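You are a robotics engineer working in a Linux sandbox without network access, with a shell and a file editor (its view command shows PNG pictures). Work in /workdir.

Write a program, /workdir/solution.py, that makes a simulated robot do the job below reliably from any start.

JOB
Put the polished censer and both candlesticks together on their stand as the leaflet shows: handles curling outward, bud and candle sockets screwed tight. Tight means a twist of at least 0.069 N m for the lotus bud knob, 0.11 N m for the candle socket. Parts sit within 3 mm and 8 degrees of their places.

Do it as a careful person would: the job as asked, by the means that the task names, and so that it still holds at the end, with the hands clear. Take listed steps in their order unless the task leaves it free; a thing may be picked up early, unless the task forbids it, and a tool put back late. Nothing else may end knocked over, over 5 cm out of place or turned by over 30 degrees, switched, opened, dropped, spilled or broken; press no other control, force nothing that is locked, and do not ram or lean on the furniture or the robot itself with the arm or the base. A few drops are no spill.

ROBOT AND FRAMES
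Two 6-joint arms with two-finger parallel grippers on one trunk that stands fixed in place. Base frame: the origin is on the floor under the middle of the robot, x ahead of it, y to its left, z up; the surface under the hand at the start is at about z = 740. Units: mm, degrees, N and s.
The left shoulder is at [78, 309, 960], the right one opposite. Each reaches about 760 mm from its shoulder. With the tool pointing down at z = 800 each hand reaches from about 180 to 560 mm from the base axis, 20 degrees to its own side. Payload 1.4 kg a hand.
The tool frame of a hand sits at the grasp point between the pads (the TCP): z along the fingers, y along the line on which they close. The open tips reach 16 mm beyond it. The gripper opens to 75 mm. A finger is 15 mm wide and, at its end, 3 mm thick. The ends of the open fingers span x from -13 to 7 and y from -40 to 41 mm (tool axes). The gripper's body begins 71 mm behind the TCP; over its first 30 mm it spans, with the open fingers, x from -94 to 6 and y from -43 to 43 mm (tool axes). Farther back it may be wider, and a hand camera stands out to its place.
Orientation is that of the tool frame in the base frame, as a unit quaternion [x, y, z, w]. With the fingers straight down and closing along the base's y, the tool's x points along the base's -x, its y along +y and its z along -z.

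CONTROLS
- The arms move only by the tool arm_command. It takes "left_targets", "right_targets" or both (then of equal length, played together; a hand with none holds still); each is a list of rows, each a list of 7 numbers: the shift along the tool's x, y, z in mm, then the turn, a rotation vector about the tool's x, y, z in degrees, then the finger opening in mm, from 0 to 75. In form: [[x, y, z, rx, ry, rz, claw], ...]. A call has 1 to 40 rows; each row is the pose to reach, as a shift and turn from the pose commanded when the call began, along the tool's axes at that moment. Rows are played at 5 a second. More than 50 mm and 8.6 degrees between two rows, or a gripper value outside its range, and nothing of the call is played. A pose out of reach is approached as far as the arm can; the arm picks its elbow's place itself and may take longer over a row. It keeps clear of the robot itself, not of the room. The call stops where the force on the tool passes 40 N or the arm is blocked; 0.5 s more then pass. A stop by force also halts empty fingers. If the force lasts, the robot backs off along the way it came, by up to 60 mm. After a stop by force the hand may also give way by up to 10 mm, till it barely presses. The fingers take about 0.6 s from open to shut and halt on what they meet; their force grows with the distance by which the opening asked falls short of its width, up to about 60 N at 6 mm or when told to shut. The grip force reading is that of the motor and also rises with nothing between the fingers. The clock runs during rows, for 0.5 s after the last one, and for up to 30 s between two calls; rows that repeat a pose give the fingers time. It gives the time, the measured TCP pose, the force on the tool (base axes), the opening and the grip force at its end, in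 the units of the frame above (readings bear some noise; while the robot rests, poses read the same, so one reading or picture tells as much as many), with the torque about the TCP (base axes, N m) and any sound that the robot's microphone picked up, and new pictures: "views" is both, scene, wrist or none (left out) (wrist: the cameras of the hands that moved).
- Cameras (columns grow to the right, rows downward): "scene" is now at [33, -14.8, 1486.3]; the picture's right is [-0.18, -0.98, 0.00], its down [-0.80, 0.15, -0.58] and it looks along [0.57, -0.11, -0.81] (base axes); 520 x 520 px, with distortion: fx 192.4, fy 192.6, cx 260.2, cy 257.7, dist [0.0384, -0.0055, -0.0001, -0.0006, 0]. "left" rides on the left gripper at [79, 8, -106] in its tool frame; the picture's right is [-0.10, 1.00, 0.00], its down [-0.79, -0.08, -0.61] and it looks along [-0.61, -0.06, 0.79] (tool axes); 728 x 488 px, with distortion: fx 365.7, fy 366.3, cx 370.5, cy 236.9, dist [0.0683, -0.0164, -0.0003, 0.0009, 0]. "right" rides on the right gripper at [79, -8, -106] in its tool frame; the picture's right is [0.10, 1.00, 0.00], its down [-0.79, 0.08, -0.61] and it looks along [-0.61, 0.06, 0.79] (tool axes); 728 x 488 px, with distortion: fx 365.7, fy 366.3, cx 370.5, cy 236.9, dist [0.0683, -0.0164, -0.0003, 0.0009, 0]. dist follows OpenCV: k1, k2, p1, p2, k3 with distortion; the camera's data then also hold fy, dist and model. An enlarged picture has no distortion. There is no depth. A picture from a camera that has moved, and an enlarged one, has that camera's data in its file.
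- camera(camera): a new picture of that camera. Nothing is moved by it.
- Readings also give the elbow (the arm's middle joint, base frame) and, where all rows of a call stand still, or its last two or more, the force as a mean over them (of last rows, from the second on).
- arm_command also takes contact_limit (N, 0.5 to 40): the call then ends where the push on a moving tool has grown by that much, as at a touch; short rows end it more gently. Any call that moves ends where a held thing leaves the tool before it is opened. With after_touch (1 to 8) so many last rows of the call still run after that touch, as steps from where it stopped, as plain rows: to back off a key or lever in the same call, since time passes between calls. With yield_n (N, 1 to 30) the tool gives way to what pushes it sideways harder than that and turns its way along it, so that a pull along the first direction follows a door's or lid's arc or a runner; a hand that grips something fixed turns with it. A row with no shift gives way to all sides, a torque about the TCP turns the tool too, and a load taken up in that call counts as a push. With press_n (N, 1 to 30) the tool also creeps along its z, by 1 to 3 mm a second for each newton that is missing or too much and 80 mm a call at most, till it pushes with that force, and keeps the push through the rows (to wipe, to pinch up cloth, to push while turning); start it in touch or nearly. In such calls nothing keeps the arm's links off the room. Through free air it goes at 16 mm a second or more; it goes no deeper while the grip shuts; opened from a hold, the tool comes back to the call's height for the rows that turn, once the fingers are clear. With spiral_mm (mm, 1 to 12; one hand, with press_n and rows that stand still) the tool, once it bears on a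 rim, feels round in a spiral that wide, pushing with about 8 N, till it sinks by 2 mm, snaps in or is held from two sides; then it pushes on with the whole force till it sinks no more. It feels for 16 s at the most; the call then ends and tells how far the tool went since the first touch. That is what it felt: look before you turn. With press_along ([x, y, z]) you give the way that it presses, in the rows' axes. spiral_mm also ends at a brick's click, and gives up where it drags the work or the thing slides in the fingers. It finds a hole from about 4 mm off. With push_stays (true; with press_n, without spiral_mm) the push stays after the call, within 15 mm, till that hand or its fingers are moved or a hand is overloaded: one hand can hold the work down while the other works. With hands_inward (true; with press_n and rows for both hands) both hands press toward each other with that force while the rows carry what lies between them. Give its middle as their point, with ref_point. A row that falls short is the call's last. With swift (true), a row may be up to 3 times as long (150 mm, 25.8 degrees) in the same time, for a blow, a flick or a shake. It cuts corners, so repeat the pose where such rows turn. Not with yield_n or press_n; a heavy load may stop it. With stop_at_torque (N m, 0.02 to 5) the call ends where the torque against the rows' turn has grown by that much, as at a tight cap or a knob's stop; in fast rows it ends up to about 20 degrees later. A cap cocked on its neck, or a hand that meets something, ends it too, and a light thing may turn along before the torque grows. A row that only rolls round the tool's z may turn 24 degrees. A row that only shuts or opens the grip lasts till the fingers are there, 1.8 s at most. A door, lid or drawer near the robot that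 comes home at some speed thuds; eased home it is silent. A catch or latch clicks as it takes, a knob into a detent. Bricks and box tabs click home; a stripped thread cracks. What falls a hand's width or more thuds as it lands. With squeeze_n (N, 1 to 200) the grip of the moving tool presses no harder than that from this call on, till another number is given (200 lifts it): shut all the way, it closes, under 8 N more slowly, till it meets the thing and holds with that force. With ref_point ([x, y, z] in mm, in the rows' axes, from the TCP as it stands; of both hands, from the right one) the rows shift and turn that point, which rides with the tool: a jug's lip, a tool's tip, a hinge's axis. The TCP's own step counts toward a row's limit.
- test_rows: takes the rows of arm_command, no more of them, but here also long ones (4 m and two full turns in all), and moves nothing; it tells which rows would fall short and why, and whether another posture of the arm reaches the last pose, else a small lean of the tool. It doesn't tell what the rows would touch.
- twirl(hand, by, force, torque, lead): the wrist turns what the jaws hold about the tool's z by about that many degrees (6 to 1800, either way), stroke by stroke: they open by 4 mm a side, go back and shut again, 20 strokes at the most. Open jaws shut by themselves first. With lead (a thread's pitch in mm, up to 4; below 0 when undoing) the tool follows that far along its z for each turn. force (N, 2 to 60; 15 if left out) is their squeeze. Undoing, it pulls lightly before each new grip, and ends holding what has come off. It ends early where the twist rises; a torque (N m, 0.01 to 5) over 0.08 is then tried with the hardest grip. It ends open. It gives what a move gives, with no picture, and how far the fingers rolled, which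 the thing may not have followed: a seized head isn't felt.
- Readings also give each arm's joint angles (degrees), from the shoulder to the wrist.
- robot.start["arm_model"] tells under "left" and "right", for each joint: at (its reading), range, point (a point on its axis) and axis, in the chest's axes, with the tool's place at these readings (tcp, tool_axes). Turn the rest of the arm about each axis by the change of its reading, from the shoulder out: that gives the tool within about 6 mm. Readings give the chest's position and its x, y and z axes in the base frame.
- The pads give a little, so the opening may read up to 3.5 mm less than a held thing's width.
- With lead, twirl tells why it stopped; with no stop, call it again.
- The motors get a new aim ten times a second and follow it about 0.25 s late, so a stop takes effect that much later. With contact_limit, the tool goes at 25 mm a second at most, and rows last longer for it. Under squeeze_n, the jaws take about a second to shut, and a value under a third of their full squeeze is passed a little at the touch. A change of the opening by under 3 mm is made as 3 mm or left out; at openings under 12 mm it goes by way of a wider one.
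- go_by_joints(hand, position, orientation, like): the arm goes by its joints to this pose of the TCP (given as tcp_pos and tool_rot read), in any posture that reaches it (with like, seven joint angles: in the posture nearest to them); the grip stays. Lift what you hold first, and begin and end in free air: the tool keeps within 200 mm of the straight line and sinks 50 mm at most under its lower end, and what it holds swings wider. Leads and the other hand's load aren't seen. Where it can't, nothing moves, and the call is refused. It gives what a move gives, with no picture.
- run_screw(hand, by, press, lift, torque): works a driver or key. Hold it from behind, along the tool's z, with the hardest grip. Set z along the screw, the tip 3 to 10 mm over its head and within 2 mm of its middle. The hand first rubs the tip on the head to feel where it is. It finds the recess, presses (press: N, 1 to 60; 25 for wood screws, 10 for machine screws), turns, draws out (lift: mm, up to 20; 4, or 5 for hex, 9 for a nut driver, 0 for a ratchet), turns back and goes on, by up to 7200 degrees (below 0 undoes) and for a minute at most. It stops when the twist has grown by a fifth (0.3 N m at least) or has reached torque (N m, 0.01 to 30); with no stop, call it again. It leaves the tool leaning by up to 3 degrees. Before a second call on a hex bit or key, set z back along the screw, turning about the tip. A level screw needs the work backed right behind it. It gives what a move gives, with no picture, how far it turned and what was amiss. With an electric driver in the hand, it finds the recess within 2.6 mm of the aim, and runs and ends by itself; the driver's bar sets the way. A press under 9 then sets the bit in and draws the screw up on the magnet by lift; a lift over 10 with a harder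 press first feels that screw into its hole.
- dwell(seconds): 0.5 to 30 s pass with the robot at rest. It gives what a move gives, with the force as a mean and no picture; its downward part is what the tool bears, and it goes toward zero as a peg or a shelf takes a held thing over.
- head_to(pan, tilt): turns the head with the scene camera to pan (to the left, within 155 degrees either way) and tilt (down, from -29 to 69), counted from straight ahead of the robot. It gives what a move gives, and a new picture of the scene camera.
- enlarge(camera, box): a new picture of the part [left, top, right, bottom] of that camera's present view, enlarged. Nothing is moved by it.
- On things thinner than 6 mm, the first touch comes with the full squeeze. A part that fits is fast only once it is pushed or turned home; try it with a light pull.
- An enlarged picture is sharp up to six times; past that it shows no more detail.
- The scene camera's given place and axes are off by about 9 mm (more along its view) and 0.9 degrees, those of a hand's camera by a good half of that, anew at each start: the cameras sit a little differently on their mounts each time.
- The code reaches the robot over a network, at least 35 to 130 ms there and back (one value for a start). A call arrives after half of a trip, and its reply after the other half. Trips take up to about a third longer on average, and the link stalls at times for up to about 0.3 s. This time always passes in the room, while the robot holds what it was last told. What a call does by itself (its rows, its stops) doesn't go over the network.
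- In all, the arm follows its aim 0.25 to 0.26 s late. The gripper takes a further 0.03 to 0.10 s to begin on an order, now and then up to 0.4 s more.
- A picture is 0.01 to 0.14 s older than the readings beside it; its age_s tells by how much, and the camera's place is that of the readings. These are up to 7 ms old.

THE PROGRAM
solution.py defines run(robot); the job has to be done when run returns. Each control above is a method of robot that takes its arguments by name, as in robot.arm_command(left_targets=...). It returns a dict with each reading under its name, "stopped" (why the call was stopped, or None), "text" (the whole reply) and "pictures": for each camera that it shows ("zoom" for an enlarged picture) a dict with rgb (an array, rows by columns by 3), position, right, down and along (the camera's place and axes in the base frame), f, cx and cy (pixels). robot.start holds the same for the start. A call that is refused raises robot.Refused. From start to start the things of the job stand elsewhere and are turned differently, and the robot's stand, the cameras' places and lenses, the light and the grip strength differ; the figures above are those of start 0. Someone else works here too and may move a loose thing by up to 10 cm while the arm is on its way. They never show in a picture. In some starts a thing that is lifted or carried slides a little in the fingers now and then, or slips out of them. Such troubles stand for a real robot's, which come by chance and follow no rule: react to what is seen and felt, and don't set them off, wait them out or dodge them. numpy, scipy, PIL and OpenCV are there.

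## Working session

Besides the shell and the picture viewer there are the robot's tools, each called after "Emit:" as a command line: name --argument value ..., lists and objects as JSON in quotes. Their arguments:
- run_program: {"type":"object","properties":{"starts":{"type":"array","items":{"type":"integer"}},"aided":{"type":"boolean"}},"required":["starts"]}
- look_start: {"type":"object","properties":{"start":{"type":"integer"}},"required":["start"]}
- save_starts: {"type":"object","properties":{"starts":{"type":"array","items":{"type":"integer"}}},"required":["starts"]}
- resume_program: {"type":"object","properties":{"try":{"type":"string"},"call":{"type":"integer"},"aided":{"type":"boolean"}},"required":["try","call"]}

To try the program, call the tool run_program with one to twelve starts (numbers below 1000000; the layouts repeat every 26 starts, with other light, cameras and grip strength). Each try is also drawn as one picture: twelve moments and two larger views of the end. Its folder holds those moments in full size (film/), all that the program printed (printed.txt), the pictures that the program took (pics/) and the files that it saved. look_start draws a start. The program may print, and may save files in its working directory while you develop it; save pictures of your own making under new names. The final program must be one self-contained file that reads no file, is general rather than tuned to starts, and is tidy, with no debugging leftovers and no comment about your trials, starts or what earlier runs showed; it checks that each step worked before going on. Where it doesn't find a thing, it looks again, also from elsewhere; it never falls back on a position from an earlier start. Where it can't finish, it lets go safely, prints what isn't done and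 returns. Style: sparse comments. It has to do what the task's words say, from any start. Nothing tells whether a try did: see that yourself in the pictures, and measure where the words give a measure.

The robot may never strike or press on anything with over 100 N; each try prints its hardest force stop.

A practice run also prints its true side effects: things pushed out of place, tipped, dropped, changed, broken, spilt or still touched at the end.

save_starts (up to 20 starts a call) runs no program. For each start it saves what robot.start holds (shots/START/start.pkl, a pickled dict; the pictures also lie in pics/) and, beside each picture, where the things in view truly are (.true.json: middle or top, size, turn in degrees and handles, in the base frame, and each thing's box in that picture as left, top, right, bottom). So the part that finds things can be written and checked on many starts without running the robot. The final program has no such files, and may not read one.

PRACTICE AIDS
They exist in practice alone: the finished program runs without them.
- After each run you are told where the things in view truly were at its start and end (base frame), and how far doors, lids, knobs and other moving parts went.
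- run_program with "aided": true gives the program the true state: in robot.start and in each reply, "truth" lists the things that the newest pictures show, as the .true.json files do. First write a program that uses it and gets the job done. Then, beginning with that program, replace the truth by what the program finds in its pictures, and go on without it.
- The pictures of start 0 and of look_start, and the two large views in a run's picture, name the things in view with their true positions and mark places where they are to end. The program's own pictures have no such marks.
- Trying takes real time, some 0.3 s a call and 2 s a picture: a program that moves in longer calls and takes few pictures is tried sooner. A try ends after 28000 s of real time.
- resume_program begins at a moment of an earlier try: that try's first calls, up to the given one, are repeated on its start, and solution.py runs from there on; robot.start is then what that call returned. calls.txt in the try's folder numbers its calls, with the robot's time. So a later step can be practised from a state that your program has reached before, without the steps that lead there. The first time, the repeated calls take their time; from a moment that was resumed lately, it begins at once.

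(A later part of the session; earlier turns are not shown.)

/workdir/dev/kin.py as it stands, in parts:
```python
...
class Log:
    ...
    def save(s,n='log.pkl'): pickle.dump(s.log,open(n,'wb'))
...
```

Emit:
run_program --starts '[11,14,12,0]' --aided true

```text
start 11: the program ran to its end; ended at 470 s after 251 calls; force stops 0; side effects: none; picture: runs/037_start11/film.png
truly, at the start (base frame, mm): altar stand middle [424.0, -4.0, 752.0], turned -90.0 degrees; censer plinth middle [298.0, 46.0, 751.0], turned -74.0 degrees; censer bowl middle [661.0, -346.0, 774.0], turned 177.0 degrees; censer lid middle [296.0, -101.0, 758.0], turned 25.0 degrees; censer handle middle [521.0, 380.0, 779.0], turned -35.0 degrees; candlestick foot middle [308.0, 172.0, 794.0], turned 26.0 degrees; candlestick stem middle [561.0, 117.0, 767.0], turned -23.0 degrees; wax dish middle [499.0, 228.0, 746.0], turned 24.0 degrees; censer handle middle [490.0, 334.0, 779.0], turned -35.0 degrees; candlestick foot middle [587.0, -69.0, 794.0], turned 146.0 degrees; candlestick stem middle [396.0, -374.0, 767.0], turned 135.0 degrees; wax dish middle [515.0, -352.0, 746.0], turned 144.0 degrees; lotus bud knob middle [522.0, 0.0, 750.0], turned 161.0 degrees; candle socket middle [647.0, 295.0, 751.0], turned -127.0 degrees; candle socket middle [426.0, -218.0, 751.0], turned -37.0 degrees; handle block middle [497.0, 362.0, 751.0], turned -125.0 degrees
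truly, at the end (base frame, mm): altar stand middle [424.0, -4.0, 752.0], turned -90.0 degrees; censer plinth middle [424.0, -4.0, 769.0], turned -90.0 degrees; censer bowl middle [424.0, -4.0, 807.0], turned -90.0 degrees; censer lid middle [424.0, -5.0, 854.0], turned 9.0 degrees; censer handle middle [521.0, 380.0, 779.0], turned -35.0 degrees; candlestick foot middle [308.0, 172.0, 794.0], turned 26.0 degrees; candlestick stem middle [561.0, 117.0, 767.0], turned -23.0 degrees; wax dish middle [499.0, 228.0, 746.0], turned 24.0 degrees; censer handle middle [490.0, 334.0, 779.0], turned -35.0 degrees; candlestick foot middle [587.0, -69.0, 794.0], turned 146.0 degrees; candlestick stem middle [396.0, -374.0, 767.0], turned 135.0 degrees; wax dish middle [515.0, -352.0, 746.0], turned 144.0 degrees; lotus bud knob middle [522.0, 0.0, 750.0], turned 161.0 degrees; candle socket middle [647.0, 295.0, 751.0], turned -127.0 degrees; candle socket middle [426.0, -218.0, 751.0], turned -37.0 degrees; handle block middle [497.0, 362.0, 751.0], turned -125.0 degrees
no bud is within reach
no bud is within reach
no bud is within reach
no bud is within reach
no bud is within reach
no bud is within reach
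no bud is within reach
no bud is within reach
Not in place: bud, handle, foot, stem, dish, socket

start 14: the program ran to its end; ended at 247 s after 232 calls; force stops 0; side effects: none; picture: runs/037_start14/film.png
truly, at the start (base frame, mm): altar stand middle [435.0, 0.0, 752.0], turned -90.0 degrees; censer plinth middle [315.0, 187.0, 751.0], turned -118.0 degrees; censer bowl middle [319.0, -317.0, 774.0], turned 103.0 degrees; censer lid middle [309.0, -20.0, 758.0], turned 90.0 degrees; censer handle middle [476.0, 372.0, 779.0], turned 3.0 degrees; candlestick foot middle [568.0, 75.0, 794.0], turned -42.0 degrees; candlestick stem middle [343.0, 403.0, 767.0], turned -77.0 degrees; wax dish middle [583.0, 345.0, 746.0], turned -66.0 degrees; censer handle middle [479.0, 316.0, 779.0], turned 3.0 degrees; candlestick foot middle [492.0, -247.0, 794.0], turned -56.0 degrees; candlestick stem middle [534.0, -65.0, 767.0], turned -85.0 degrees; wax dish middle [569.0, -147.0, 746.0], turned -91.0 degrees; lotus bud knob middle [426.0, -342.0, 750.0], turned -39.0 degrees; candle socket middle [393.0, 245.0, 751.0], turned 142.0 degrees; candle socket middle [688.0, -282.0, 751.0], turned -168.0 degrees; handle block middle [468.0, 344.0, 751.0], turned -87.0 degrees
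truly, at the end (base frame, mm): altar stand middle [435.0, 0.0, 752.0], turned -90.0 degrees; censer plinth middle [435.0, 0.0, 769.0], turned -90.0 degrees; censer bowl middle [330.0, -258.0, 772.0], turned 53.0 degrees; censer lid middle [309.0, -20.0, 758.0], turned 90.0 degrees; censer handle middle [476.0, 372.0, 779.0], turned 3.0 degrees; candlestick foot middle [568.0, 75.0, 794.0], turned -42.0 degrees; candlestick stem middle [343.0, 403.0, 767.0], turned -77.0 degrees; wax dish middle [583.0, 345.0, 746.0], turned -66.0 degrees; censer handle middle [479.0, 316.0, 779.0], turned 3.0 degrees; candlestick foot middle [492.0, -247.0, 794.0], turned -56.0 degrees; candlestick stem middle [534.0, -65.0, 767.0], turned -85.0 degrees; wax dish middle [569.0, -147.0, 746.0], turned -91.0 degrees; lotus bud knob middle [426.0, -342.0, 750.0], turned -39.0 degrees; candle socket middle [393.0, 245.0, 751.0], turned 142.0 degrees; candle socket middle [688.0, -282.0, 751.0], turned -168.0 degrees; handle block middle [468.0, 344.0, 751.0], turned -87.0 degrees
the right arm stopped in row 7 (right hand): the held thing left the tool; the commanded pose is now the measured one
the bowl is not where it was
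the bowl is not where it was
the bowl is not where it was
the bowl is not where it was
the bowl is not where it was
the bowl is not where it was
the bowl is not where it was
Not in place: bowl, lid, bud, handle, foot, stem, dish, socket

start 12: the program ran to its end; ended at 2256 s after 1583 calls; force stops 0; side effects: none; picture: runs/037_start12/film.png
truly, at the start (base frame, mm): altar stand middle [526.0, 2.0, 752.0], turned 179.0 degrees; censer plinth middle [652.0, -147.0, 751.0], turned -55.0 degrees; censer bowl middle [492.0, -532.0, 774.0], turned 5.0 degrees; censer lid middle [355.0, 132.0, 758.0], turned -160.0 degrees; censer handle middle [538.0, 325.0, 779.0], turned -5.0 degrees; candlestick foot middle [450.0, -126.0, 794.0], turned -43.0 degrees; candlestick stem middle [559.0, 164.0, 767.0], turned -21.0 degrees; wax dish middle [414.0, 239.0, 746.0], turned 18.0 degrees; censer handle middle [533.0, 269.0, 779.0], turned -5.0 degrees; candlestick foot middle [764.0, -292.0, 794.0], turned -78.0 degrees; candlestick stem middle [340.0, -284.0, 767.0], turned 154.0 degrees; wax dish middle [439.0, -415.0, 746.0], turned -68.0 degrees; lotus bud knob middle [546.0, -280.0, 750.0], turned 39.0 degrees; candle socket middle [370.0, 366.0, 751.0], turned -9.0 degrees; candle socket middle [529.0, -159.0, 751.0], turned -53.0 degrees; handle block middle [526.0, 298.0, 751.0], turned -95.0 degrees
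truly, at the end (base frame, mm): altar stand middle [378.0, 135.0, 752.0], turned -96.0 degrees; censer plinth middle [378.0, 136.0, 769.0], turned -97.0 degrees; censer bowl middle [378.0, 136.0, 807.0], turned 83.0 degrees; censer lid middle [377.0, 136.0, 854.0], turned 9.0 degrees; censer handle middle [384.0, 190.0, 843.0], turned 83.0 degrees; candlestick foot middle [367.0, 22.0, 812.0], turned 60.0 degrees; candlestick stem middle [391.0, 248.0, 819.0], turned 66.0 degrees; wax dish middle [391.0, 248.0, 853.0], turned 142.0 degrees; censer handle middle [339.0, 74.0, 768.0], turned 135.0 degrees; candlestick foot middle [391.0, 249.0, 812.0], turned 61.0 degrees; wax dish middle [367.0, 21.0, 853.0], turned 78.0 degrees; lotus bud knob middle [377.0, 136.0, 879.0], turned 137.0 degrees; candle socket middle [367.0, 22.0, 872.0], turned 95.0 degrees; candle socket middle [391.0, 249.0, 872.0], turned -62.0 degrees
the dish is not where it was
the handle does not go in
no handle is within reach
no handle is within reach
no handle is within reach
no handle is within reach
no handle is within reach
no handle is within reach
no handle is within reach
no handle is within reach
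Not in place: handle

start 0: the program ran to its end; ended at 1325 s after 614 calls; force stops 0; side effects: none; picture: runs/037_start0/film.png
truly, at the start (base frame, mm): altar stand middle [634.0, -49.0, 752.0], turned -97.0 degrees; censer plinth middle [408.0, 304.0, 751.0], turned 5.0 degrees; censer bowl middle [572.0, -463.0, 774.0], turned 90.0 degrees; censer lid middle [501.0, 55.0, 758.0], turned -157.0 degrees; censer handle middle [618.0, 252.0, 779.0], turned -2.0 degrees; candlestick foot middle [513.0, -102.0, 794.0], turned 141.0 degrees; candlestick stem middle [495.0, 242.0, 767.0], turned 169.0 degrees; wax dish middle [386.0, 209.0, 746.0], turned -134.0 degrees; censer handle middle [616.0, 196.0, 779.0], turned -2.0 degrees; candlestick foot middle [383.0, -489.0, 794.0], turned -44.0 degrees; candlestick stem middle [343.0, -189.0, 767.0], turned 106.0 degrees; wax dish middle [641.0, -325.0, 746.0], turned 60.0 degrees; lotus bud knob middle [359.0, -1.0, 750.0], turned -153.0 degrees; candle socket middle [499.0, 126.0, 751.0], turned 10.0 degrees; candle socket middle [429.0, -265.0, 751.0], turned 83.0 degrees
truly, at the end (base frame, mm): altar stand middle [634.0, -49.0, 752.0], turned -97.0 degrees; censer plinth middle [408.0, 304.0, 751.0], turned 5.0 degrees; censer bowl middle [572.0, -463.0, 774.0], turned 90.0 degrees; censer lid middle [501.0, 55.0, 758.0], turned -157.0 degrees; censer handle middle [618.0, 252.0, 779.0], turned -2.0 degrees; candlestick foot middle [474.0, -132.0, 794.0], turned 128.0 degrees; candlestick stem middle [495.0, 242.0, 767.0], turned 169.0 degrees; wax dish middle [386.0, 209.0, 746.0], turned -134.0 degrees; censer handle middle [616.0, 196.0, 779.0], turned -2.0 degrees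; candlestick stem middle [343.0, -189.0, 767.0], turned 106.0 degrees; wax dish middle [641.0, -325.0, 746.0], turned 60.0 degrees; lotus bud knob middle [359.0, -1.0, 750.0], turned -153.0 degrees; candle socket middle [499.0, 126.0, 751.0], turned 10.0 degrees; candle socket middle [429.0, -265.0, 751.0], turned 83.0 degrees; handle block middle [607.0, 224.0, 751.0], turned -92.0 degrees; censer leaflet middle [856.0, 46.0, 873.0], turned -98.0 degrees
Not in place: plinth, bowl, lid, bud, handle, foot, stem, dish, socket
```

```bash
cd /workdir; grep -v ' look ' runs/037_start14/log.txt | cut -c1-220 | head -60; echo; grep ' look ' runs/037_start14/log.txt | tail -12 | cut -c1-200; ls runs/037_start14 | head -80 | tr '\n' ' '
```

```text
[15 11s c6] survey gone [] new ['leaf', 'bloc', 'stan', 'hand', 'hand', 'sock', 'dish', 'foot', 'dish', 'stem', 'foot', 'bud', 'sock', 'stem', 'bowl', 'plin', 'lid'] missing []
[43 56s c12] bring plinth left 0.48 [337.52 190.55 751.02] False
[56 77s c13] picked plinth [-0.4   0.48  0.    0.38  1.04  0.17] 65.60 66
[58 78s c14] fits 846.39 0.74 [-0.5 -0.   0.3  0.1 -0.6  0.2] 845.53 0.73 [-0.5 -0.   0.4  0.1 -0.7  0.2]
[58 78s c14] held plinth  gap 65.6 err(tool axes) [ 1.2 -0.2 -0.5] tilt 1 0
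[61 83s c14] fits 682.58 0.65 [ 1.1 -0.   2.1  0.   0.4  0.3] 704.38 0.66 [ 0.9 -0.1  2.4  0.   0.2  0.4]
[61 83s c14] held plinth  gap 65.2 err(tool axes) [ 1.4  0.1 -0.2] tilt 2 2
[63 86s c14] fits 699.34 0.66 [ 1.2 -0.   2.   0.1  0.4  0.4] 710.70 0.67 [ 0.7 -0.   2.7  0.1  0.1  0.4]
[63 86s c14] held plinth  gap 65.2 err(tool axes) [ 1.4 -0.   0.1] tilt 0 0
[63 86s c15] over [ 0.96 -0.32 12.19 -0.07 -0.18  0.21]
[74 98s c15] fits 679.63 0.65 [ 1.2  0.   1.9 -0.   0.4  0.3] 694.23 0.66 [0.6 0.  2.7 0.2 0.  0.4]
[74 98s c15] held plinth  gap 65.2 err(tool axes) [ 2.2 -0.1  0.1] tilt 1 1
[74 98s c15] over [ 2.28 -3.25 11.03 -0.83 -0.51  0.18]
[80 105s c15] entry [-1.24  0.43 -3.53  0.57  0.53  0.09]
[81 105s c15] fits 616.42 0.62 [ 1.3  0.1  1.8 -0.1  0.3  0.3] 625.91 0.62 [ 1.1  0.1  2.1 -0.2  0.2  0.2]
[81 105s c15] held plinth  gap 65.2 err(tool axes) [ 2.   0.6 -0.9] tilt 1 1
[81 105s c15] entry [-2.05  0.68 -2.86  0.56  0.38  0.4 ]
[84 110s c15] seated [-1.54  0.44  0.09  0.02  0.35 -0.02]
[88 113s c16] DONE plinth 0.72 0.74 [([435.0, 0.0, 769.0], -90.0, 0)]
[88 113s c16] STATE 2
[88 113s c16] bring bowl right 0.28 [ 342.21 -314.84  774.43] False
[100 133s c17] picked bowl [ 0.39 -0.88  0.83 -0.05  0.68 -0.14] 53.20 54
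[102 134s c18] fits 563.52 0.59 [-0.2 -0.1  0.1  0.   0.4 -0.1] 570.87 0.60 [-0.2 -0.   0.2 -0.   0.5 -0.1]
[102 134s c18] held bowl  gap 53.2 err(tool axes) [ 1.9 -1.1 -0.2] tilt 1 0
[103 138s c18] TROUBLE the right arm stopped in row 7 (right hand): the held thing left the tool; the commanded pose is now the measured one [([330.0, -258.0, 772.0], 53.0, 62)]
[120 150s c19] inspect plinth 1123 0.75 0.71 0.76 [-0.1 -0.1  0.1 -0.2 -0.6  0. ]
[120 150s c19] survey gone [] new ['bowl'] missing []
[120 150s c19] STATE 2
[120 150s c20] bring bowl right 0.19 [ 343.12 -248.42  774.4 ] False
[123 157s c20] TROUBLE the bowl is not where it was [([330.0, -258.0, 772.0], 53.0, 62)]
[136 165s c21] inspect plinth 1125 0.75 0.71 0.75 [-0.1 -0.1  0.1 -0.2 -0.4  0. ]
[136 165s c22] survey gone [('bowl', np.float64(0.25), np.float64(0.31))] new ['bowl'] missing []
[136 165s c22] STATE 2
[136 165s c22] bring bowl right 0.64 [ 342.94 -248.47  774.4 ] False
[139 171s c22] TROUBLE the bowl is not where it was [([330.0, -258.0, 772.0], 53.0, 62)]
[152 178s c23] inspect plinth 1125 0.75 0.72 0.76 [-0.1 -0.1  0.1 -0.3 -0.3 -0. ]
[152 178s c24] survey gone [('bowl', np.float64(0.3), np.float64(0.47))] new ['bowl'] missing []
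[152 178s c24] STATE 2
[152 178s c24] bring bowl right 1.24 [ 343.07 -249.02  774.4 ] False
[155 185s c24] TROUBLE the bowl is not where it was [([330.0, -258.0, 772.0], 53.0, 62)]
[168 192s c25] inspect plinth 1124 0.75 0.71 0.76 [-0.1 -0.1  0.2 -0.3 -0.3  0.1]
[168 192s c26] survey gone [] new [] missing []
[168 192s c26] STATE 2
[168 192s c26] bring bowl right 1.93 [ 343.45 -249.11  774.35] False
[171 199s c26] TROUBLE the bowl is not where it was [([330.0, -258.0, 772.0], 53.0, 62)]
[184 207s c27] inspect plinth 1124 0.75 0.71 0.76 [-0.1 -0.1  0.2 -0.3 -0.2  0.1]
[184 207s c28] survey gone [('bowl', np.float64(0.25), np.float64(0.3))] new ['bowl'] missing []
[184 207s c28] STATE 2
[184 207s c28] bring bowl right 1.47 [ 343.63 -249.05  774.4 ] False
[187 213s c28] TROUBLE the bowl is not where it was [([330.0, -258.0, 772.0], 53.0, 62)]
[200 221s c29] inspect plinth 1124 0.74 0.72 0.76 [-0.1 -0.1  0.3 -0.4 -0.2  0.2]
[200 221s c30] survey gone [] new [] missing []
[200 221s c30] STATE 2
[200 221s c30] bring bowl right 1.63 [ 342.8  -250.24  774.36] False
[203 226s c30] TROUBLE the bowl is not where it was [([330.0, -258.0, 772.0], 53.0, 62)]
[216 234s c31] inspect plinth 1124 0.75 0.71 0.76 [-0.1 -0.1  0.2 -0.3 -0.2  0.1]
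[216 234s c32] survey gone [] new [] missing []
[216 234s c32] STATE 2
[216 234s c32] bring bowl right 1.32 [ 343.64 -249.51  774.34] False
[219 240s c32] TROUBLE the bowl is not where it was [([330.0, -258.0, 772.0], 53.0, 62)]

[88 113s c16] look left True d [-0.3 -0.3 -0.5  0.   0.1 -0.1] stan0.74/0.7 dish0.66/0.7 stem0.75/1.0 plin0.72/0.7
[93 125s c16] look right True d [ 0.1  1.1 -1.8  0.4 -0.2 -0.1] stan0.74/0.3 dish0.64/0.7 foot0.77/1.0 bowl0.66/0.7 lid0.72/1.0
[95 127s c17] look right True d [ 0.   0.9  0.4  0.1 -0.   0.1] foot0.79/1.0 bowl0.62/0.7 lid0.70/1.0
[99 131s c17] look right True d [ 0.  -0.2 -0.  -0.  -0.1 -0. ] foot0.84/0.9 bowl0.63/0.6 lid0.73/1.0
[102 134s c18] look right True d [-0.7 -0.4 -0.6 -0.1  0.2 -0. ] stan0.79/0.2 foot0.72/1.0 lid0.73/1.0
[123 157s c20] look right True d [ 0.4  0.1  0.2  0.  -0.1 -0. ] stan0.72/0.5 dish0.67/0.6 foot0.80/0.9 lid0.76/1.0 bowl0.19/0.3
[139 171s c22] look right True d [-0.2  0.7  0.   0.1  0.2  0.2] stan0.69/0.6 dish0.65/0.8 stem0.79/0.8 foot0.79/1.0 bowl0.23/0.5
[155 185s c24] look right True d [ 0.4 -0.3  0.7  0.1 -0.1 -0.1] stan0.66/0.6 foot0.77/0.9 plin0.75/0.4 bowl0.22/0.3
[171 199s c26] look right True d [ 0.3 -0.5 -0.7 -0.  -0.1 -0.1] stan0.75/0.9 dish0.69/0.5 bud0.72/1.0 lid0.74/0.9 bowl0.17/0.3
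[187 213s c28] look right True d [0.  0.4 0.5 0.1 0.1 0.1] stan0.67/0.5 dish0.66/0.6 foot0.78/1.0 plin0.74/0.5 bowl0.21/0.3
[203 226s c30] look right True d [0.2 0.7 0.2 0.1 0.1 0.1] stan0.79/0.3 foot0.79/0.8 bowl0.25/0.4
[219 240s c32] look right True d [ 0.1 -0.3 -0.4  0.  -0.  -0. ] stan0.69/0.6 dish0.67/0.6 stem0.78/0.9 foot0.78/0.9 bowl0.23/0.5
calls.txt film film.png log.txt o0019.jpg o0022.jpg o0025.jpg o0028.jpg o0034.jpg o0037.jpg o0040.jpg o0043.jpg o0048.jpg o0050.jpg o0055.jpg o0058.jpg o0061.jpg o0063.jpg o0074.jpg o0081.jpg o0088.jpg o0093.jpg o0095.jpg o0099.jpg o0102.jpg o0123.jpg o0139.jpg o0155.jpg o0171.jpg o0187.jpg o0203.jpg o0219.jpg pics plays.pkl printed.txt s0015.jpg s0120.jpg s0136.jpg s0152.jpg s0168.jpg s0184.jpg s0200.jpg s0216.jpg s0232.jpg solution.py state_2.pkl 
```

```bash
cd /workdir; cat runs/037_start0/log.txt | cut -c1-200 | grep -v 'inspect' | sed -n 1,70p
```

```text
[15 12s c6] survey gone [] new ['leaf', 'stan', 'bloc', 'hand', 'hand', 'dish', 'bowl', 'foot', 'stem', 'lid', 'sock', 'plin', 'sock', 'dish', 'foot', 'stem', 'bud'] missing []
[19 22s c7] look left True d [ 2.5 14.6  2.6 -0.3 -0.8  0.4] lid0.70/1.0 sock0.48/1.0 plin0.64/0.8 dish0.61/0.7
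[22 27s c8] look left True d [-2.7 -1.8  0.5  0.3  0.1 -0.1] stan0.71/0.2 bloc0.59/1.0 hand0.56/0.9 hand0.53/0.9 foot0.71/1.0 stem0.60/0.7 lid0.74/1.0 sock0.59/1.0 dish0.64/0.6
[25 32s c8] look left True d [-0.8  0.2 -1.6  0.3 -0.1  0.1] stan0.67/0.8 bloc0.55/0.8 dish0.66/0.7 foot0.67/0.9 lid0.73/1.0 sock0.66/0.8 plin0.60/0.8 dish0.71/0.7 bud0.50/0.9
[28 36s c9] look left True d [-1.1 -0.  -1.   0.   0.2 -0.2] stan0.67/0.7 bloc0.63/1.0 hand0.47/0.8 hand0.52/0.6 dish0.52/0.8 bowl0.46/0.7 foot0.67/1.0 stem0.66/0.7 lid0.73/1.0 sock0.66/1.0
[34 47s c10] look right True d [-2.6  9.8  0.7  1.3  0.8 -5.6] stan0.54/0.6 lid0.64/1.0 sock0.72/0.8 stem0.65/0.8
[37 51s c10] look right True d [-0.5  0.3  4.9 -0.1  0.9  0.1] stan0.71/0.8 foot0.69/0.8 lid0.75/1.0 dish0.59/0.7 stem0.72/0.8
[40 56s c11] look right True d [-2.1  0.9 -4.1 -0.1 -0.6 -0.2] stan0.74/0.9 dish0.60/0.7 foot0.73/1.0 stem0.60/0.9 lid0.71/1.0 plin0.52/0.7 sock0.71/1.0 dish0.69/0.7 stem0.63/0.8 bud0.65/1.0
[43 60s c11] look right True d [-0.4  0.1 -0.7 -0.   0.3  0.3] stan0.69/0.8 bloc0.67/0.8 hand0.52/1.0 foot0.72/0.8 lid0.78/1.0 plin0.59/0.6 dish0.64/0.7 bud0.60/1.0
[43 60s c31] bring foot right 5.32 [518.13 -88.74 794.34] True
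[46 84s c31] look right True d [ 0.6  0.2 -1.   0.1  0.  -0.2] stan0.72/0.9 bloc0.66/0.9 hand0.50/0.9 hand0.51/0.9 foot0.74/0.7 stem0.69/0.8 lid0.79/0.8 sock0.64/0.7
[48 88s c32] look right True d [ 0.8 -0.4  0.  -0.1 -0.1 -0.1] stan0.66/0.7 bloc0.70/0.7 foot0.70/0.6 lid0.72/0.7 sock0.59/0.8
[51 91s c32] look right True d [-0.2  0.2  0.1  0.   0.   0. ] stan0.63/0.7 bloc0.72/0.8 foot0.73/0.6 lid0.71/0.7 sock0.65/0.8
[52 93s c32] picked foot [-0.6  -0.09  0.31 -0.38  0.53 -0.11] 5.00 6
[54 95s c32] look right True d [-0.5 -0.2 -1.3 -0.2  0.3  0.1] stan0.65/0.9 bloc0.69/0.9 hand0.51/0.9 stem0.78/0.8 lid0.77/0.8 sock0.58/0.8
[54 95s c32] fits 351.14 0.78 [-0.8 -0.2 -0.7  0.2 -0.5 -0.1] 355.55 0.78 [-0.7 -0.2 -1.1  0.2 -0.6 -0.1]
[54 95s c32] held foot  gap 5.0 err(tool axes) [-1.4 -2.  -0.6] tilt 0 0
[57 98s c33] look right True d [ 0.1 -0.1  0.8  0.1 -0.2  0. ] stan0.64/0.9 bloc0.69/0.9 stem0.69/0.9 lid0.72/0.9 sock0.62/1.0
[61 104s c33] set down [-2.45 -1.96  0.08 -0.42  0.58  0.01] 0 5.23 [480. -90. 740.]
[64 110s c33] STATE 1
[64 110s c53] bring foot right 5.06 [477.24 -92.18 794.25] True
[67 132s c53] look right True d [ 0.5  0.3  0.4  0.2 -0.2 -0.1] stan0.72/0.9 bloc0.69/0.9 foot0.72/0.5 stem0.68/0.9 lid0.78/1.0 sock0.61/0.9
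[69 137s c53] look right True d [ 0.4  0.1  0.1  0.  -0.2 -0. ] stan0.70/0.9 foot0.76/0.6 lid0.74/0.8 sock0.60/0.9
[74 143s c54] look right True d [-0.1  0.3 -0.   0.   0.   0.1] stan0.72/0.8 foot0.77/0.6 lid0.72/0.8 sock0.59/0.9
[75 144s c54] picked foot [-0.99 -0.43 -1.25 -0.48  0.71  0.19] 5.00 6
[77 146s c54] look right True d [-0.5 -0.  -0.6 -0.1  0.3  0. ] stan0.68/0.9 stem0.70/0.8 lid0.79/0.8 sock0.61/0.9
[77 146s c54] fits 284.66 0.69 [-0.6 -0.1 -0.2  0.1 -0.3 -0. ] 289.25 0.69 [-0.5 -0.1 -0.3  0.1 -0.3  0. ]
[77 146s c54] held foot  gap 5.0 err(tool axes) [-0.2 -1.9 -0. ] tilt 0 0
[80 149s c55] look right True d [ 0.2 -0.   0.3  0.  -0.1 -0. ] stan0.65/0.9 stem0.74/0.8 lid0.79/0.8 sock0.62/0.9
[84 155s c55] set down [-1.68 -0.76 -0.62 -0.23  0.58 -0.08] 0 5.05 [480. -90. 740.]
[87 161s c75] bring foot right 5.06 [478.02 -90.89 794.25] True
[90 183s c75] look right True d [-0.2  0.1 -0.2  0.  -0.   0.1] stan0.70/0.9 bloc0.70/0.9 hand0.54/0.9 hand0.52/0.9 foot0.69/0.5 stem0.67/0.9 lid0.79/0.9 sock0.63/0.9
[92 188s c75] look right True d [-0.1  0.4  0.2  0.1 -0.1  0.2] stan0.68/0.8 bloc0.65/1.0 foot0.75/0.6 stem0.75/1.0 lid0.71/0.9 sock0.62/0.9
[97 193s c76] look right True d [ 0.3 -0.3  0.1  0.  -0.1 -0. ] stan0.67/0.8 foot0.77/0.5 stem0.75/1.0 lid0.69/0.8 sock0.64/0.9
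[98 195s c76] picked foot [-0.85  0.99  0.31 -0.47  0.62  0.04] 5.00 6
[100 197s c76] look right True d [-0.5 -0.2 -0.7 -0.2  0.2 -0. ] stan0.63/0.9 bloc0.72/0.9 stem0.68/0.8 lid0.77/0.8 sock0.63/0.9
[100 197s c76] fits 353.71 0.78 [-0.7 -0.1 -0.4  0.1 -0.3 -0. ] 357.23 0.78 [-0.6 -0.1 -0.6  0.1 -0.3 -0. ]
[100 197s c76] held foot  gap 5.0 err(tool axes) [-0.5 -1.6 -0.1] tilt 0 0
[103 200s c76] look right True d [ 0.2  0.2  0.3  0.1 -0.   0. ] stan0.66/0.9 bloc0.70/1.0 stem0.75/1.0 lid0.77/0.9 sock0.62/0.9
[107 206s c77] set down [-1.63 -0.29 -0.23 -0.34  0.83  0.16] 0 5.04 [480. -90. 740.]
[110 212s c96] bring foot right 5.06 [477.91 -90.46 794.25] True
[113 233s c96] look right True d [ 0.5 -0.5 -0.1 -0.  -0.  -0.2] stan0.70/0.9 bloc0.68/0.9 hand0.54/0.9 hand0.51/0.9 foot0.69/0.5 stem0.70/0.9 lid0.78/0.9 sock0.61/0.9
[115 237s c96] look right True d [-0.   0.6  0.4  0.1 -0.2  0.2] stan0.69/0.9 bloc0.69/1.0 foot0.77/0.6 stem0.73/1.0 lid0.71/0.9 sock0.62/1.0
[119 242s c97] look right True d [ 0.2 -0.4 -0.1 -0.  -0.  -0.1] stan0.67/0.8 foot0.77/0.6 stem0.73/1.0 lid0.70/0.8 sock0.65/1.0
[120 244s c97] picked foot [ 0.82  0.22 -0.21 -0.29  0.24 -0.09] 5.00 6
[122 245s c97] look right True d [-0.7  0.1 -0.7 -0.2  0.3  0.1] stan0.63/0.9 bloc0.73/0.9 stem0.68/0.8 lid0.78/0.8 sock0.62/0.9
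[122 245s c97] fits 353.14 0.77 [-0.7 -0.1 -0.4  0.  -0.3 -0. ] 353.03 0.77 [-0.6 -0.1 -0.6  0.  -0.3 -0. ]
[122 245s c97] held foot  gap 5.0 err(tool axes) [-0.6 -1.8  0.1] tilt 0 0
[125 248s c97] look right True d [ 0.2  0.1  0.4  0.1 -0.1 -0. ] stan0.64/0.9 bloc0.63/0.9 stem0.69/0.9 lid0.78/0.8 sock0.59/1.0
[129 254s c97] set down [-1.42 -1.04 -0.3  -0.25  0.58 -0.09] 0 5.04 [480. -90. 740.]
[132 260s c116] bring foot right 5.06 [478.27 -91.17 794.25] True
[135 281s c117] look right True d [ 0.1  0.1  0.2  0.1 -0.  -0. ] stan0.71/0.9 bloc0.69/0.9 hand0.51/1.0 hand0.53/0.9 foot0.72/0.5 stem0.70/0.9 lid0.80/0.9 sock0.63/0.9
[137 286s c117] look right True d [ 0.8 -0.5  0.4  0.1 -0.2 -0.2] stan0.64/0.9 bloc0.70/1.0 foot0.76/0.6 stem0.73/1.0 lid0.69/0.8 sock0.64/0.9
[141 290s c117] look right True d [-0.5  0.4 -0.2 -0.1  0.   0.1] stan0.66/0.8 bloc0.61/1.0 foot0.77/0.6 stem0.75/1.0 lid0.69/0.8 sock0.66/0.9
[142 292s c118] picked foot [-0.99  1.09  0.34 -0.04  0.08 -0.11] 5.00 6
[144 294s c118] look right True d [-0.4 -0.5 -0.8 -0.2  0.2 -0.1] stan0.63/0.9 bloc0.70/0.9 stem0.73/0.9 lid0.76/0.9 sock0.61/0.9
[144 294s c118] fits 356.42 0.78 [-0.4 -0.1 -0.3  0.1 -0.2 -0. ] 357.36 0.78 [-0.3 -0.1 -0.4  0.1 -0.1 -0. ]
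[144 294s c118] held foot  gap 5.0 err(tool axes) [-0.5 -1.3 -0.3] tilt 0 0
[147 297s c118] look right True d [ 0.1  0.4  0.5  0.1 -0.1  0.1] stan0.64/0.9 bloc0.73/1.0 stem0.73/1.0 lid0.77/0.8 sock0.61/0.9
[151 303s c118] set down [-0.92  0.63 -0.18 -0.4   0.67  0.05] 0 5.04 [480. -90. 740.]
[154 308s c139] bring foot right 5.05 [478.71 -89.59 794.25] True
[157 331s c139] look right True d [ 0.4 -0.5  0.1  0.1 -0.1 -0.2] stan0.71/0.9 bloc0.72/0.9 hand0.51/0.9 hand0.53/0.9 foot0.69/0.5 stem0.71/0.9 lid0.78/1.0 sock0.61/0.9
[159 335s c139] look right True d [-0.1  0.7  0.4  0.  -0.1  0.2] stan0.68/0.9 bloc0.67/0.9 foot0.76/0.6 stem0.71/1.0 lid0.70/0.8 sock0.60/0.9
[162 339s c140] look right True d [ 0.3 -0.4  0.   0.  -0.  -0.1] stan0.67/0.9 foot0.77/0.6 stem0.76/1.0 lid0.70/0.8 sock0.65/1.0
[163 341s c140] picked foot [-0.16  0.01  0.5  -0.28  0.45  0.2 ] 5.00 6
[165 342s c140] look right True d [-0.6 -0.  -0.8 -0.2  0.3  0.1] stan0.63/0.9 bloc0.70/0.9 stem0.70/0.9 lid0.78/0.9 sock0.62/0.9
[165 342s c140] fits 347.33 0.77 [-0.4 -0.1 -0.5  0.1 -0.1 -0. ] 351.00 0.77 [-0.3 -0.1 -0.8  0.1 -0.1 -0. ]
[165 342s c140] held foot  gap 5.0 err(tool axes) [-0.4 -1.5 -0.1] tilt 0 0
[168 345s c140] look right True d [-0.1  0.3  0.4  0.1 -0.   0.1] stan0.65/0.9 bloc0.69/1.0 stem0.74/0.9 lid0.77/0.8 sock0.61/0.9
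[172 351s c140] set down [-2.28  1.01 -0.34 -0.28  0.55  0.33] 0 5.03 [480. -90. 740.]
```

```bash
cd /workdir; grep -v -E ' look | fits |regrip' runs/037_start12/log.txt | cut -c1-170 | awk '/bring handle/{p=1} p' | sed -n 1,100p
```

```text
[524 818s c107] bring handle left 0.80 [531.21 274.22 778.72] False
[533 833s c107] picked handle [-0.22 -0.81 -1.53  0.01  0.01 -0.05] 5.30 6
[535 834s c108] held handle  gap 5.3 err(tool axes) [-0.3  0.3  0.8] tilt 1 1
[538 841s c108] held handle  gap 5.3 err(tool axes) [-0.6 -1.2  0.7] tilt 0 1
[540 844s c109] held handle  gap 5.3 err(tool axes) [-0.3 -0.9  0.5] tilt 1 1
[540 844s c109] over [-0.65  0.1   5.97  0.11 -0.15 -0.23]
[545 850s c110] held handle SLID gap 5.3 err(tool axes) [ 3.4 -1.1 -0.4] tilt 10 1
[545 850s c110] over [ 2.26  7.5   7.92  9.63 -1.27 -0.43]
[549 855s c111] held handle  gap 5.3 err(tool axes) [ 2.9 -0.9 -0.8] tilt 4 8
[549 855s c111] over [ 2.62 -1.94  7.51  1.76  2.62 -0.37]
[558 866s c111] entry [ 0.51 -2.38  0.28  2.14  3.79 -0.66]
[559 866s c111] held handle  gap 5.3 err(tool axes) [ 3.9 -1.2 -1.3] tilt 5 9
[559 866s c111] entry [ 1.1  -0.86  0.77  1.78  3.76 -0.45]
[563 871s c112] held handle  gap 5.3 err(tool axes) [ 2.8 -0.3 -1.2] tilt 1 9
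[563 871s c112] over [ 1.52 -0.05  4.88  0.37  0.03  0.05]
[569 879s c112] entry [ 0.16 -3.24 -0.11 -0.48  1.07  0.02]
[570 879s c112] held handle  gap 5.3 err(tool axes) [ 3.7 -0.5 -0.8] tilt 1 10
[570 879s c112] entry [-1.13 -3.62 -0.2  -0.87  1.   -0.19]
[574 883s c113] held handle  gap 5.3 err(tool axes) [ 2.7 -0.7 -0.9] tilt 1 9
[574 883s c113] over [-0.09 -0.85  4.43  0.58  0.32  0.45]
[580 890s c113] held handle  gap 5.3 err(tool axes) [ 2.8 -0.8 -1.2] tilt 1 9
[580 890s c113] over [ 0.98 -2.74  4.51  0.14  0.05  0.02]
[583 894s c113] entry [-0.3  -5.14 -1.42 -0.21  0.83 -0.1 ]
[584 894s c114] held handle  gap 5.3 err(tool axes) [ 3.5 -0.5 -1. ] tilt 1 10
[584 894s c114] entry [-0.16 -5.   -1.03 -0.64  0.76  0.1 ]
[588 899s c114] held handle  gap 5.3 err(tool axes) [ 3.5 -0.8 -1.5] tilt 1 9
[588 899s c114] over [-1.36  0.11  5.75  0.15  0.37 -0.41]
[596 908s c115] held handle  gap 5.3 err(tool axes) [ 3.3 -0.5 -1.4] tilt 1 8
[596 908s c115] over [ 2.24  1.14  5.66  0.56 -0.38 -0.31]
[603 917s c115] entry [ 0.08 -2.53 -1.01 -0.35  1.03 -0.35]
[604 917s c115] held handle  gap 5.3 err(tool axes) [ 4.9 -1.1 -2.1] tilt 1 10
[604 917s c115] entry [-0.53 -0.88 -0.99 -0.61  1.04 -0.3 ]
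[608 922s c116] held handle  gap 5.3 err(tool axes) [ 3.2 -0.8 -1.1] tilt 1 9
[608 922s c116] over [ 0.11 -4.24  4.34  0.59  0.15  0.07]
[612 927s c116] entry [-0.48 -7.98 -2.04 -0.39  1.06 -0.23]
[613 927s c116] held handle  gap 5.3 err(tool axes) [ 4.7 -0.9 -2.3] tilt 1 10
[613 927s c116] entry [-1.08 -7.4  -1.52 -0.84  1.1  -0.86]
[617 932s c117] held handle  gap 5.3 err(tool axes) [ 3.6 -0.8 -1. ] tilt 1 8
[617 932s c117] over [-2.42  1.01  4.13  0.63  0.19 -0.05]
[621 936s c117] held handle  gap 5.3 err(tool axes) [ 2.9 -1.4 -0.9] tilt 1 9
[621 936s c117] over [ 1.28  2.19  4.15  0.38 -0.25 -0.13]
[625 942s c118] entry [ 0.17 -1.16 -1.01 -0.19  0.73 -0.25]
[626 942s c118] held handle  gap 5.3 err(tool axes) [ 4.8 -1.  -1.8] tilt 1 10
[626 942s c118] entry [ 0.38  0.63 -0.68 -0.71  0.8   0.05]
[628 945s c118] TROUBLE the handle does not go in [([538.0, 325.0, 779.0], -5.0, 0), ([373.0, 80.0, 874.0], -95.0, 8)]
[635 956s c118] held handle SLID gap 5.3 err(tool axes) [ 0.4 -0.4 -1. ] tilt 4 9
[637 958s c118] held handle  gap 5.3 err(tool axes) [ 0.2 -0.3 -0.1] tilt 1 5
[637 958s c118] over [-2.51  0.57  4.12  0.09  0.28  0.27]
[647 969s c119] held handle  gap 5.3 err(tool axes) [ 0.8  0.6 -0.2] tilt 0 5
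[647 969s c119] over [ 1.61 -0.91  4.93 -0.48 -0.66  0.11]
[652 975s c119] entry [ 0.24  0.81  1.32 -0.34 -0.24  0.28]
[653 975s c119] held handle  gap 5.3 err(tool axes) [0.1 0.1 0.1] tilt 0 5
[653 975s c119] entry [ 1.2  -0.36  1.87 -0.38 -0.49  0.15]
[657 980s c119] held handle  gap 5.3 err(tool axes) [ 0.4  0.1 -0.7] tilt 1 4
[657 980s c119] over [-1.91  1.14  4.75  0.2   0.55  0.02]
[668 992s c119] held handle  gap 5.3 err(tool axes) [ 0.2 -0.1 -0.8] tilt 1 5
[668 992s c119] over [ 1.95  1.73  4.77  0.21 -0.59 -0.01]
[676 1000s c120] held handle  gap 5.3 err(tool axes) [0.3 0.2 0.1] tilt 0 5
[676 1000s c120] over [ 1.92  0.98  4.87  0.03 -0.42 -0.07]
[685 1012s c120] entry [ 0.46 -0.39  1.04 -0.61  0.13 -0.14]
[686 1012s c120] held handle  gap 5.3 err(tool axes) [0.  0.1 0.4] tilt 0 5
[686 1012s c120] entry [ 1.05 -1.25  1.77 -0.56 -0.01 -0.25]
[690 1016s c120] held handle  gap 5.3 err(tool axes) [0.6 0.4 0. ] tilt 1 4
[690 1016s c120] over [ 0.03  0.35  4.05 -0.    0.46 -0.07]
[695 1021s c121] held handle  gap 5.3 err(tool axes) [ 0.3  0.6 -0.3] tilt 0 5
[695 1021s c121] over [ 2.66 -0.97  4.37 -0.46  0.04 -0.24]
[708 1037s c121] entry [ 2.14  0.25  1.15 -0.13  0.5  -0.15]
[709 1037s c121] held handle  gap 5.3 err(tool axes) [-0.1  0.4  0.2] tilt 0 4
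[709 1037s c121] entry [ 3.1   0.21  1.95 -0.13 -0.03 -0.12]
[713 1042s c121] held handle  gap 5.3 err(tool axes) [0.9 0.4 0. ] tilt 2 4
[713 1042s c121] over [-4.6   1.33  2.11  0.19  1.06  0.19]
[721 1050s c121] held handle  gap 5.3 err(tool axes) [ 0.5 -0.2 -0.6] tilt 1 4
[721 1050s c121] over [-0.82 -1.86  2.63 -0.59  0.22 -0.03]
[730 1060s c122] held handle  gap 5.3 err(tool axes) [ 0.7  0.1 -0.8] tilt 1 4
[730 1060s c122] over [ 0.12 -0.44  2.71 -0.32  0.08  0.05]
[737 1069s c122] entry [-0.65  0.72  1.1   0.08  0.37  0.12]
[738 1069s c122] held handle  gap 5.3 err(tool axes) [ 1.  -0.1  0.3] tilt 1 4
[738 1069s c122] entry [-0.15  0.85  1.69  0.1   0.39  0.16]
[742 1073s c122] held handle  gap 5.3 err(tool axes) [ 0.7 -0.1 -0.8] tilt 1 4
[742 1073s c122] over [0.84 0.65 3.76 0.07 0.34 0.11]
[747 1078s c122] held handle  gap 5.3 err(tool axes) [ 0.7  0.6 -0.3] tilt 0 5
[747 1078s c122] over [ 4.52 -0.79  4.15 -0.28 -0.61  0.06]
[750 1082s c122] entry [ 3.38  0.37  1.72 -0.27 -0.19  0.2 ]
[751 1082s c123] held handle  gap 5.3 err(tool axes) [ 0.3 -0.3 -0.1] tilt 0 5
[751 1082s c123] entry [ 3.85 -0.7   2.09 -0.29 -0.31  0.03]
[755 1087s c123] held handle  gap 5.3 err(tool axes) [ 0.6 -0.1 -0.3] tilt 1 4
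[755 1087s c123] over [-4.77  0.6   4.29  0.15  0.34  0.09]
[761 1093s c123] held handle  gap 5.3 err(tool axes) [ 0.9  0.8 -0.7] tilt 1 5
[761 1093s c123] over [-0.83  1.53  4.53  0.18 -0.32  0.15]
[763 1096s c123] entry [-3.38  0.27 -6.73 -0.14  0.62  0.04]
[764 1096s c123] held handle  gap 5.3 err(tool axes) [ 1.  -0.1 -0.4] tilt 2 4
[764 1096s c123] entry [-2.6   0.54 -6.58 -0.1   0.97  0.35]
[767 1101s c123] seated [-2.36  0.14  1.86 -0.07  0.26 -0.03]
[781 1111s c124] inspect plinth 766 0.67 0.63 0.73 [-0.  -0.1 -0.8  0.5  0.5 -0.9]
[781 1111s c124] inspect bowl 883 0.42 0.38 0.59 [ 0.  -0.   0.3 -0.4  0.3 -1.7]
[781 1111s c124] inspect bud 118 0.56 0.33 0.58 [-0.   0.   0.2 -0.5  0.5 -0. ]
[781 1111s c124] inspect lid 381 0.60 0.44 0.66 [-0.1  0.2 -0.1 -0.5  0.4 -0. ]
[781 1111s c124] survey gone [] new [] missing []
[781 1111s c124] bring handle left 1.25 [528.75 273.62 777.86] False
[793 1129s c125] picked handle [0.44 1.81 1.03 0.44 0.34 0.12] 5.60 6
```

```bash
cd /workdir; grep -h -E 'left the tool|left the fingers' runs/0*/log.txt runs/0*/printed.txt | grep -E '^\[' | cut -c1-230; grep -l -E 'left the tool|left the fingers' runs/0*/log.txt
```

```text
[270 398s] TROUBLE the bud has left the fingers
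[297 425s] TROUBLE the right arm stopped: stopped in row 10 (right hand): the held thing left the tool; the commanded pose is now the measured one
[45 78s c27] TROUBLE the lid has left the fingers [([298.0, 46.0, 751.0], -74.0, 0)]
[174 266s c59] TROUBLE the bowl has left the fingers [([669.0, -348.0, 774.0], 176.0, 0)]
[221 295s c39] TROUBLE the bud has left the fingers [([376.0, -335.0, 755.0], -48.0, 0)]
[103 138s c18] TROUBLE the right arm stopped in row 7 (right hand): the held thing left the tool; the commanded pose is now the measured one [([330.0, -258.0, 772.0], 53.0, 62)]
runs/033_start11/log.txt
runs/034_start11/log.txt
runs/034_start14/log.txt
runs/037_start14/log.txt
```

```bash
cd /workdir; grep -E '^\[(535|538|540|545|549|559|635|637|653) ' runs/037_start12/log.txt | grep fits | cut -c1-200; python - <<'E'
from PIL import Image
ims=[Image.open(f'/workdir/runs/037_start12/o{n:04d}.jpg').crop((230,130,510,410)).resize((560,560),Image.LANCZOS) for n in (540,545,653)]
o=Image.new('RGB',(1680,560))
for i,m in enumerate(ims): o.paste(m,(560*i,0))
o.save('/workdir/v/a.png')
E
```

```text
[535 834s c108] fits 77.03 0.62 [ 0.1 -0.1  0.1  0.4  0.  -0.1] 105.72 0.79 [ 2.4 -0.1 -0.7  0.2  6.7  0.2]
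[538 841s c108] fits 50.44 0.52 [ 0.1 -0.5  0.   0.  -0.1  0.1] 73.06 0.64 [ 2.3 -0.5 -0.7  0.4  6.3  0. ]
[540 844s c109] fits 15.10 0.46 [ 0.1 -0.   0.  -0.3 -0.   0.2] 27.53 0.54 [ -6.4  -0.   -0.3  -0.2 -13.2  -0. ]
[545 850s c110] fits 12.13 0.41 [ 0.   0.3  0.  -0.7 -0.   0.3] 46.07 0.62 [ 7.6 -0.4 -4.1  0.1  9.7  0.4]
[549 855s c111] fits 46.86 0.59 [-0.  -0.1 -0.1 -0.1  0.1 -0.1] 46.29 0.58 [ 0.1 -0.1 -0.1 -0.1  0.2 -0.2]
[559 866s c111] fits 18.94 0.60 [-0.   0.  -0.1 -0.   0.1  0. ] 17.97 0.58 [ 0.   0.  -0.1 -0.   0.2  0. ]
[635 956s c118] fits 63.90 0.53 [-0.4  0.2 -0.1 -0.2 -0.3  0.2] 104.71 0.75 [-4.4  0.2  1.7  0.1 -4.2  0.5]
[637 958s c118] fits 82.26 0.65 [ 0.2  0.   0.1 -0.   0.2 -0. ] 87.53 0.69 [-0.1  0.   0.9 -0.1  1.6 -0.1]
[653 975s c119] fits 87.44 0.68 [-0.  -0.1  0.   0.1  0.  -0.1] 87.16 0.69 [-0.2 -0.1  0.4  0.2  0.5 -0.1]
```

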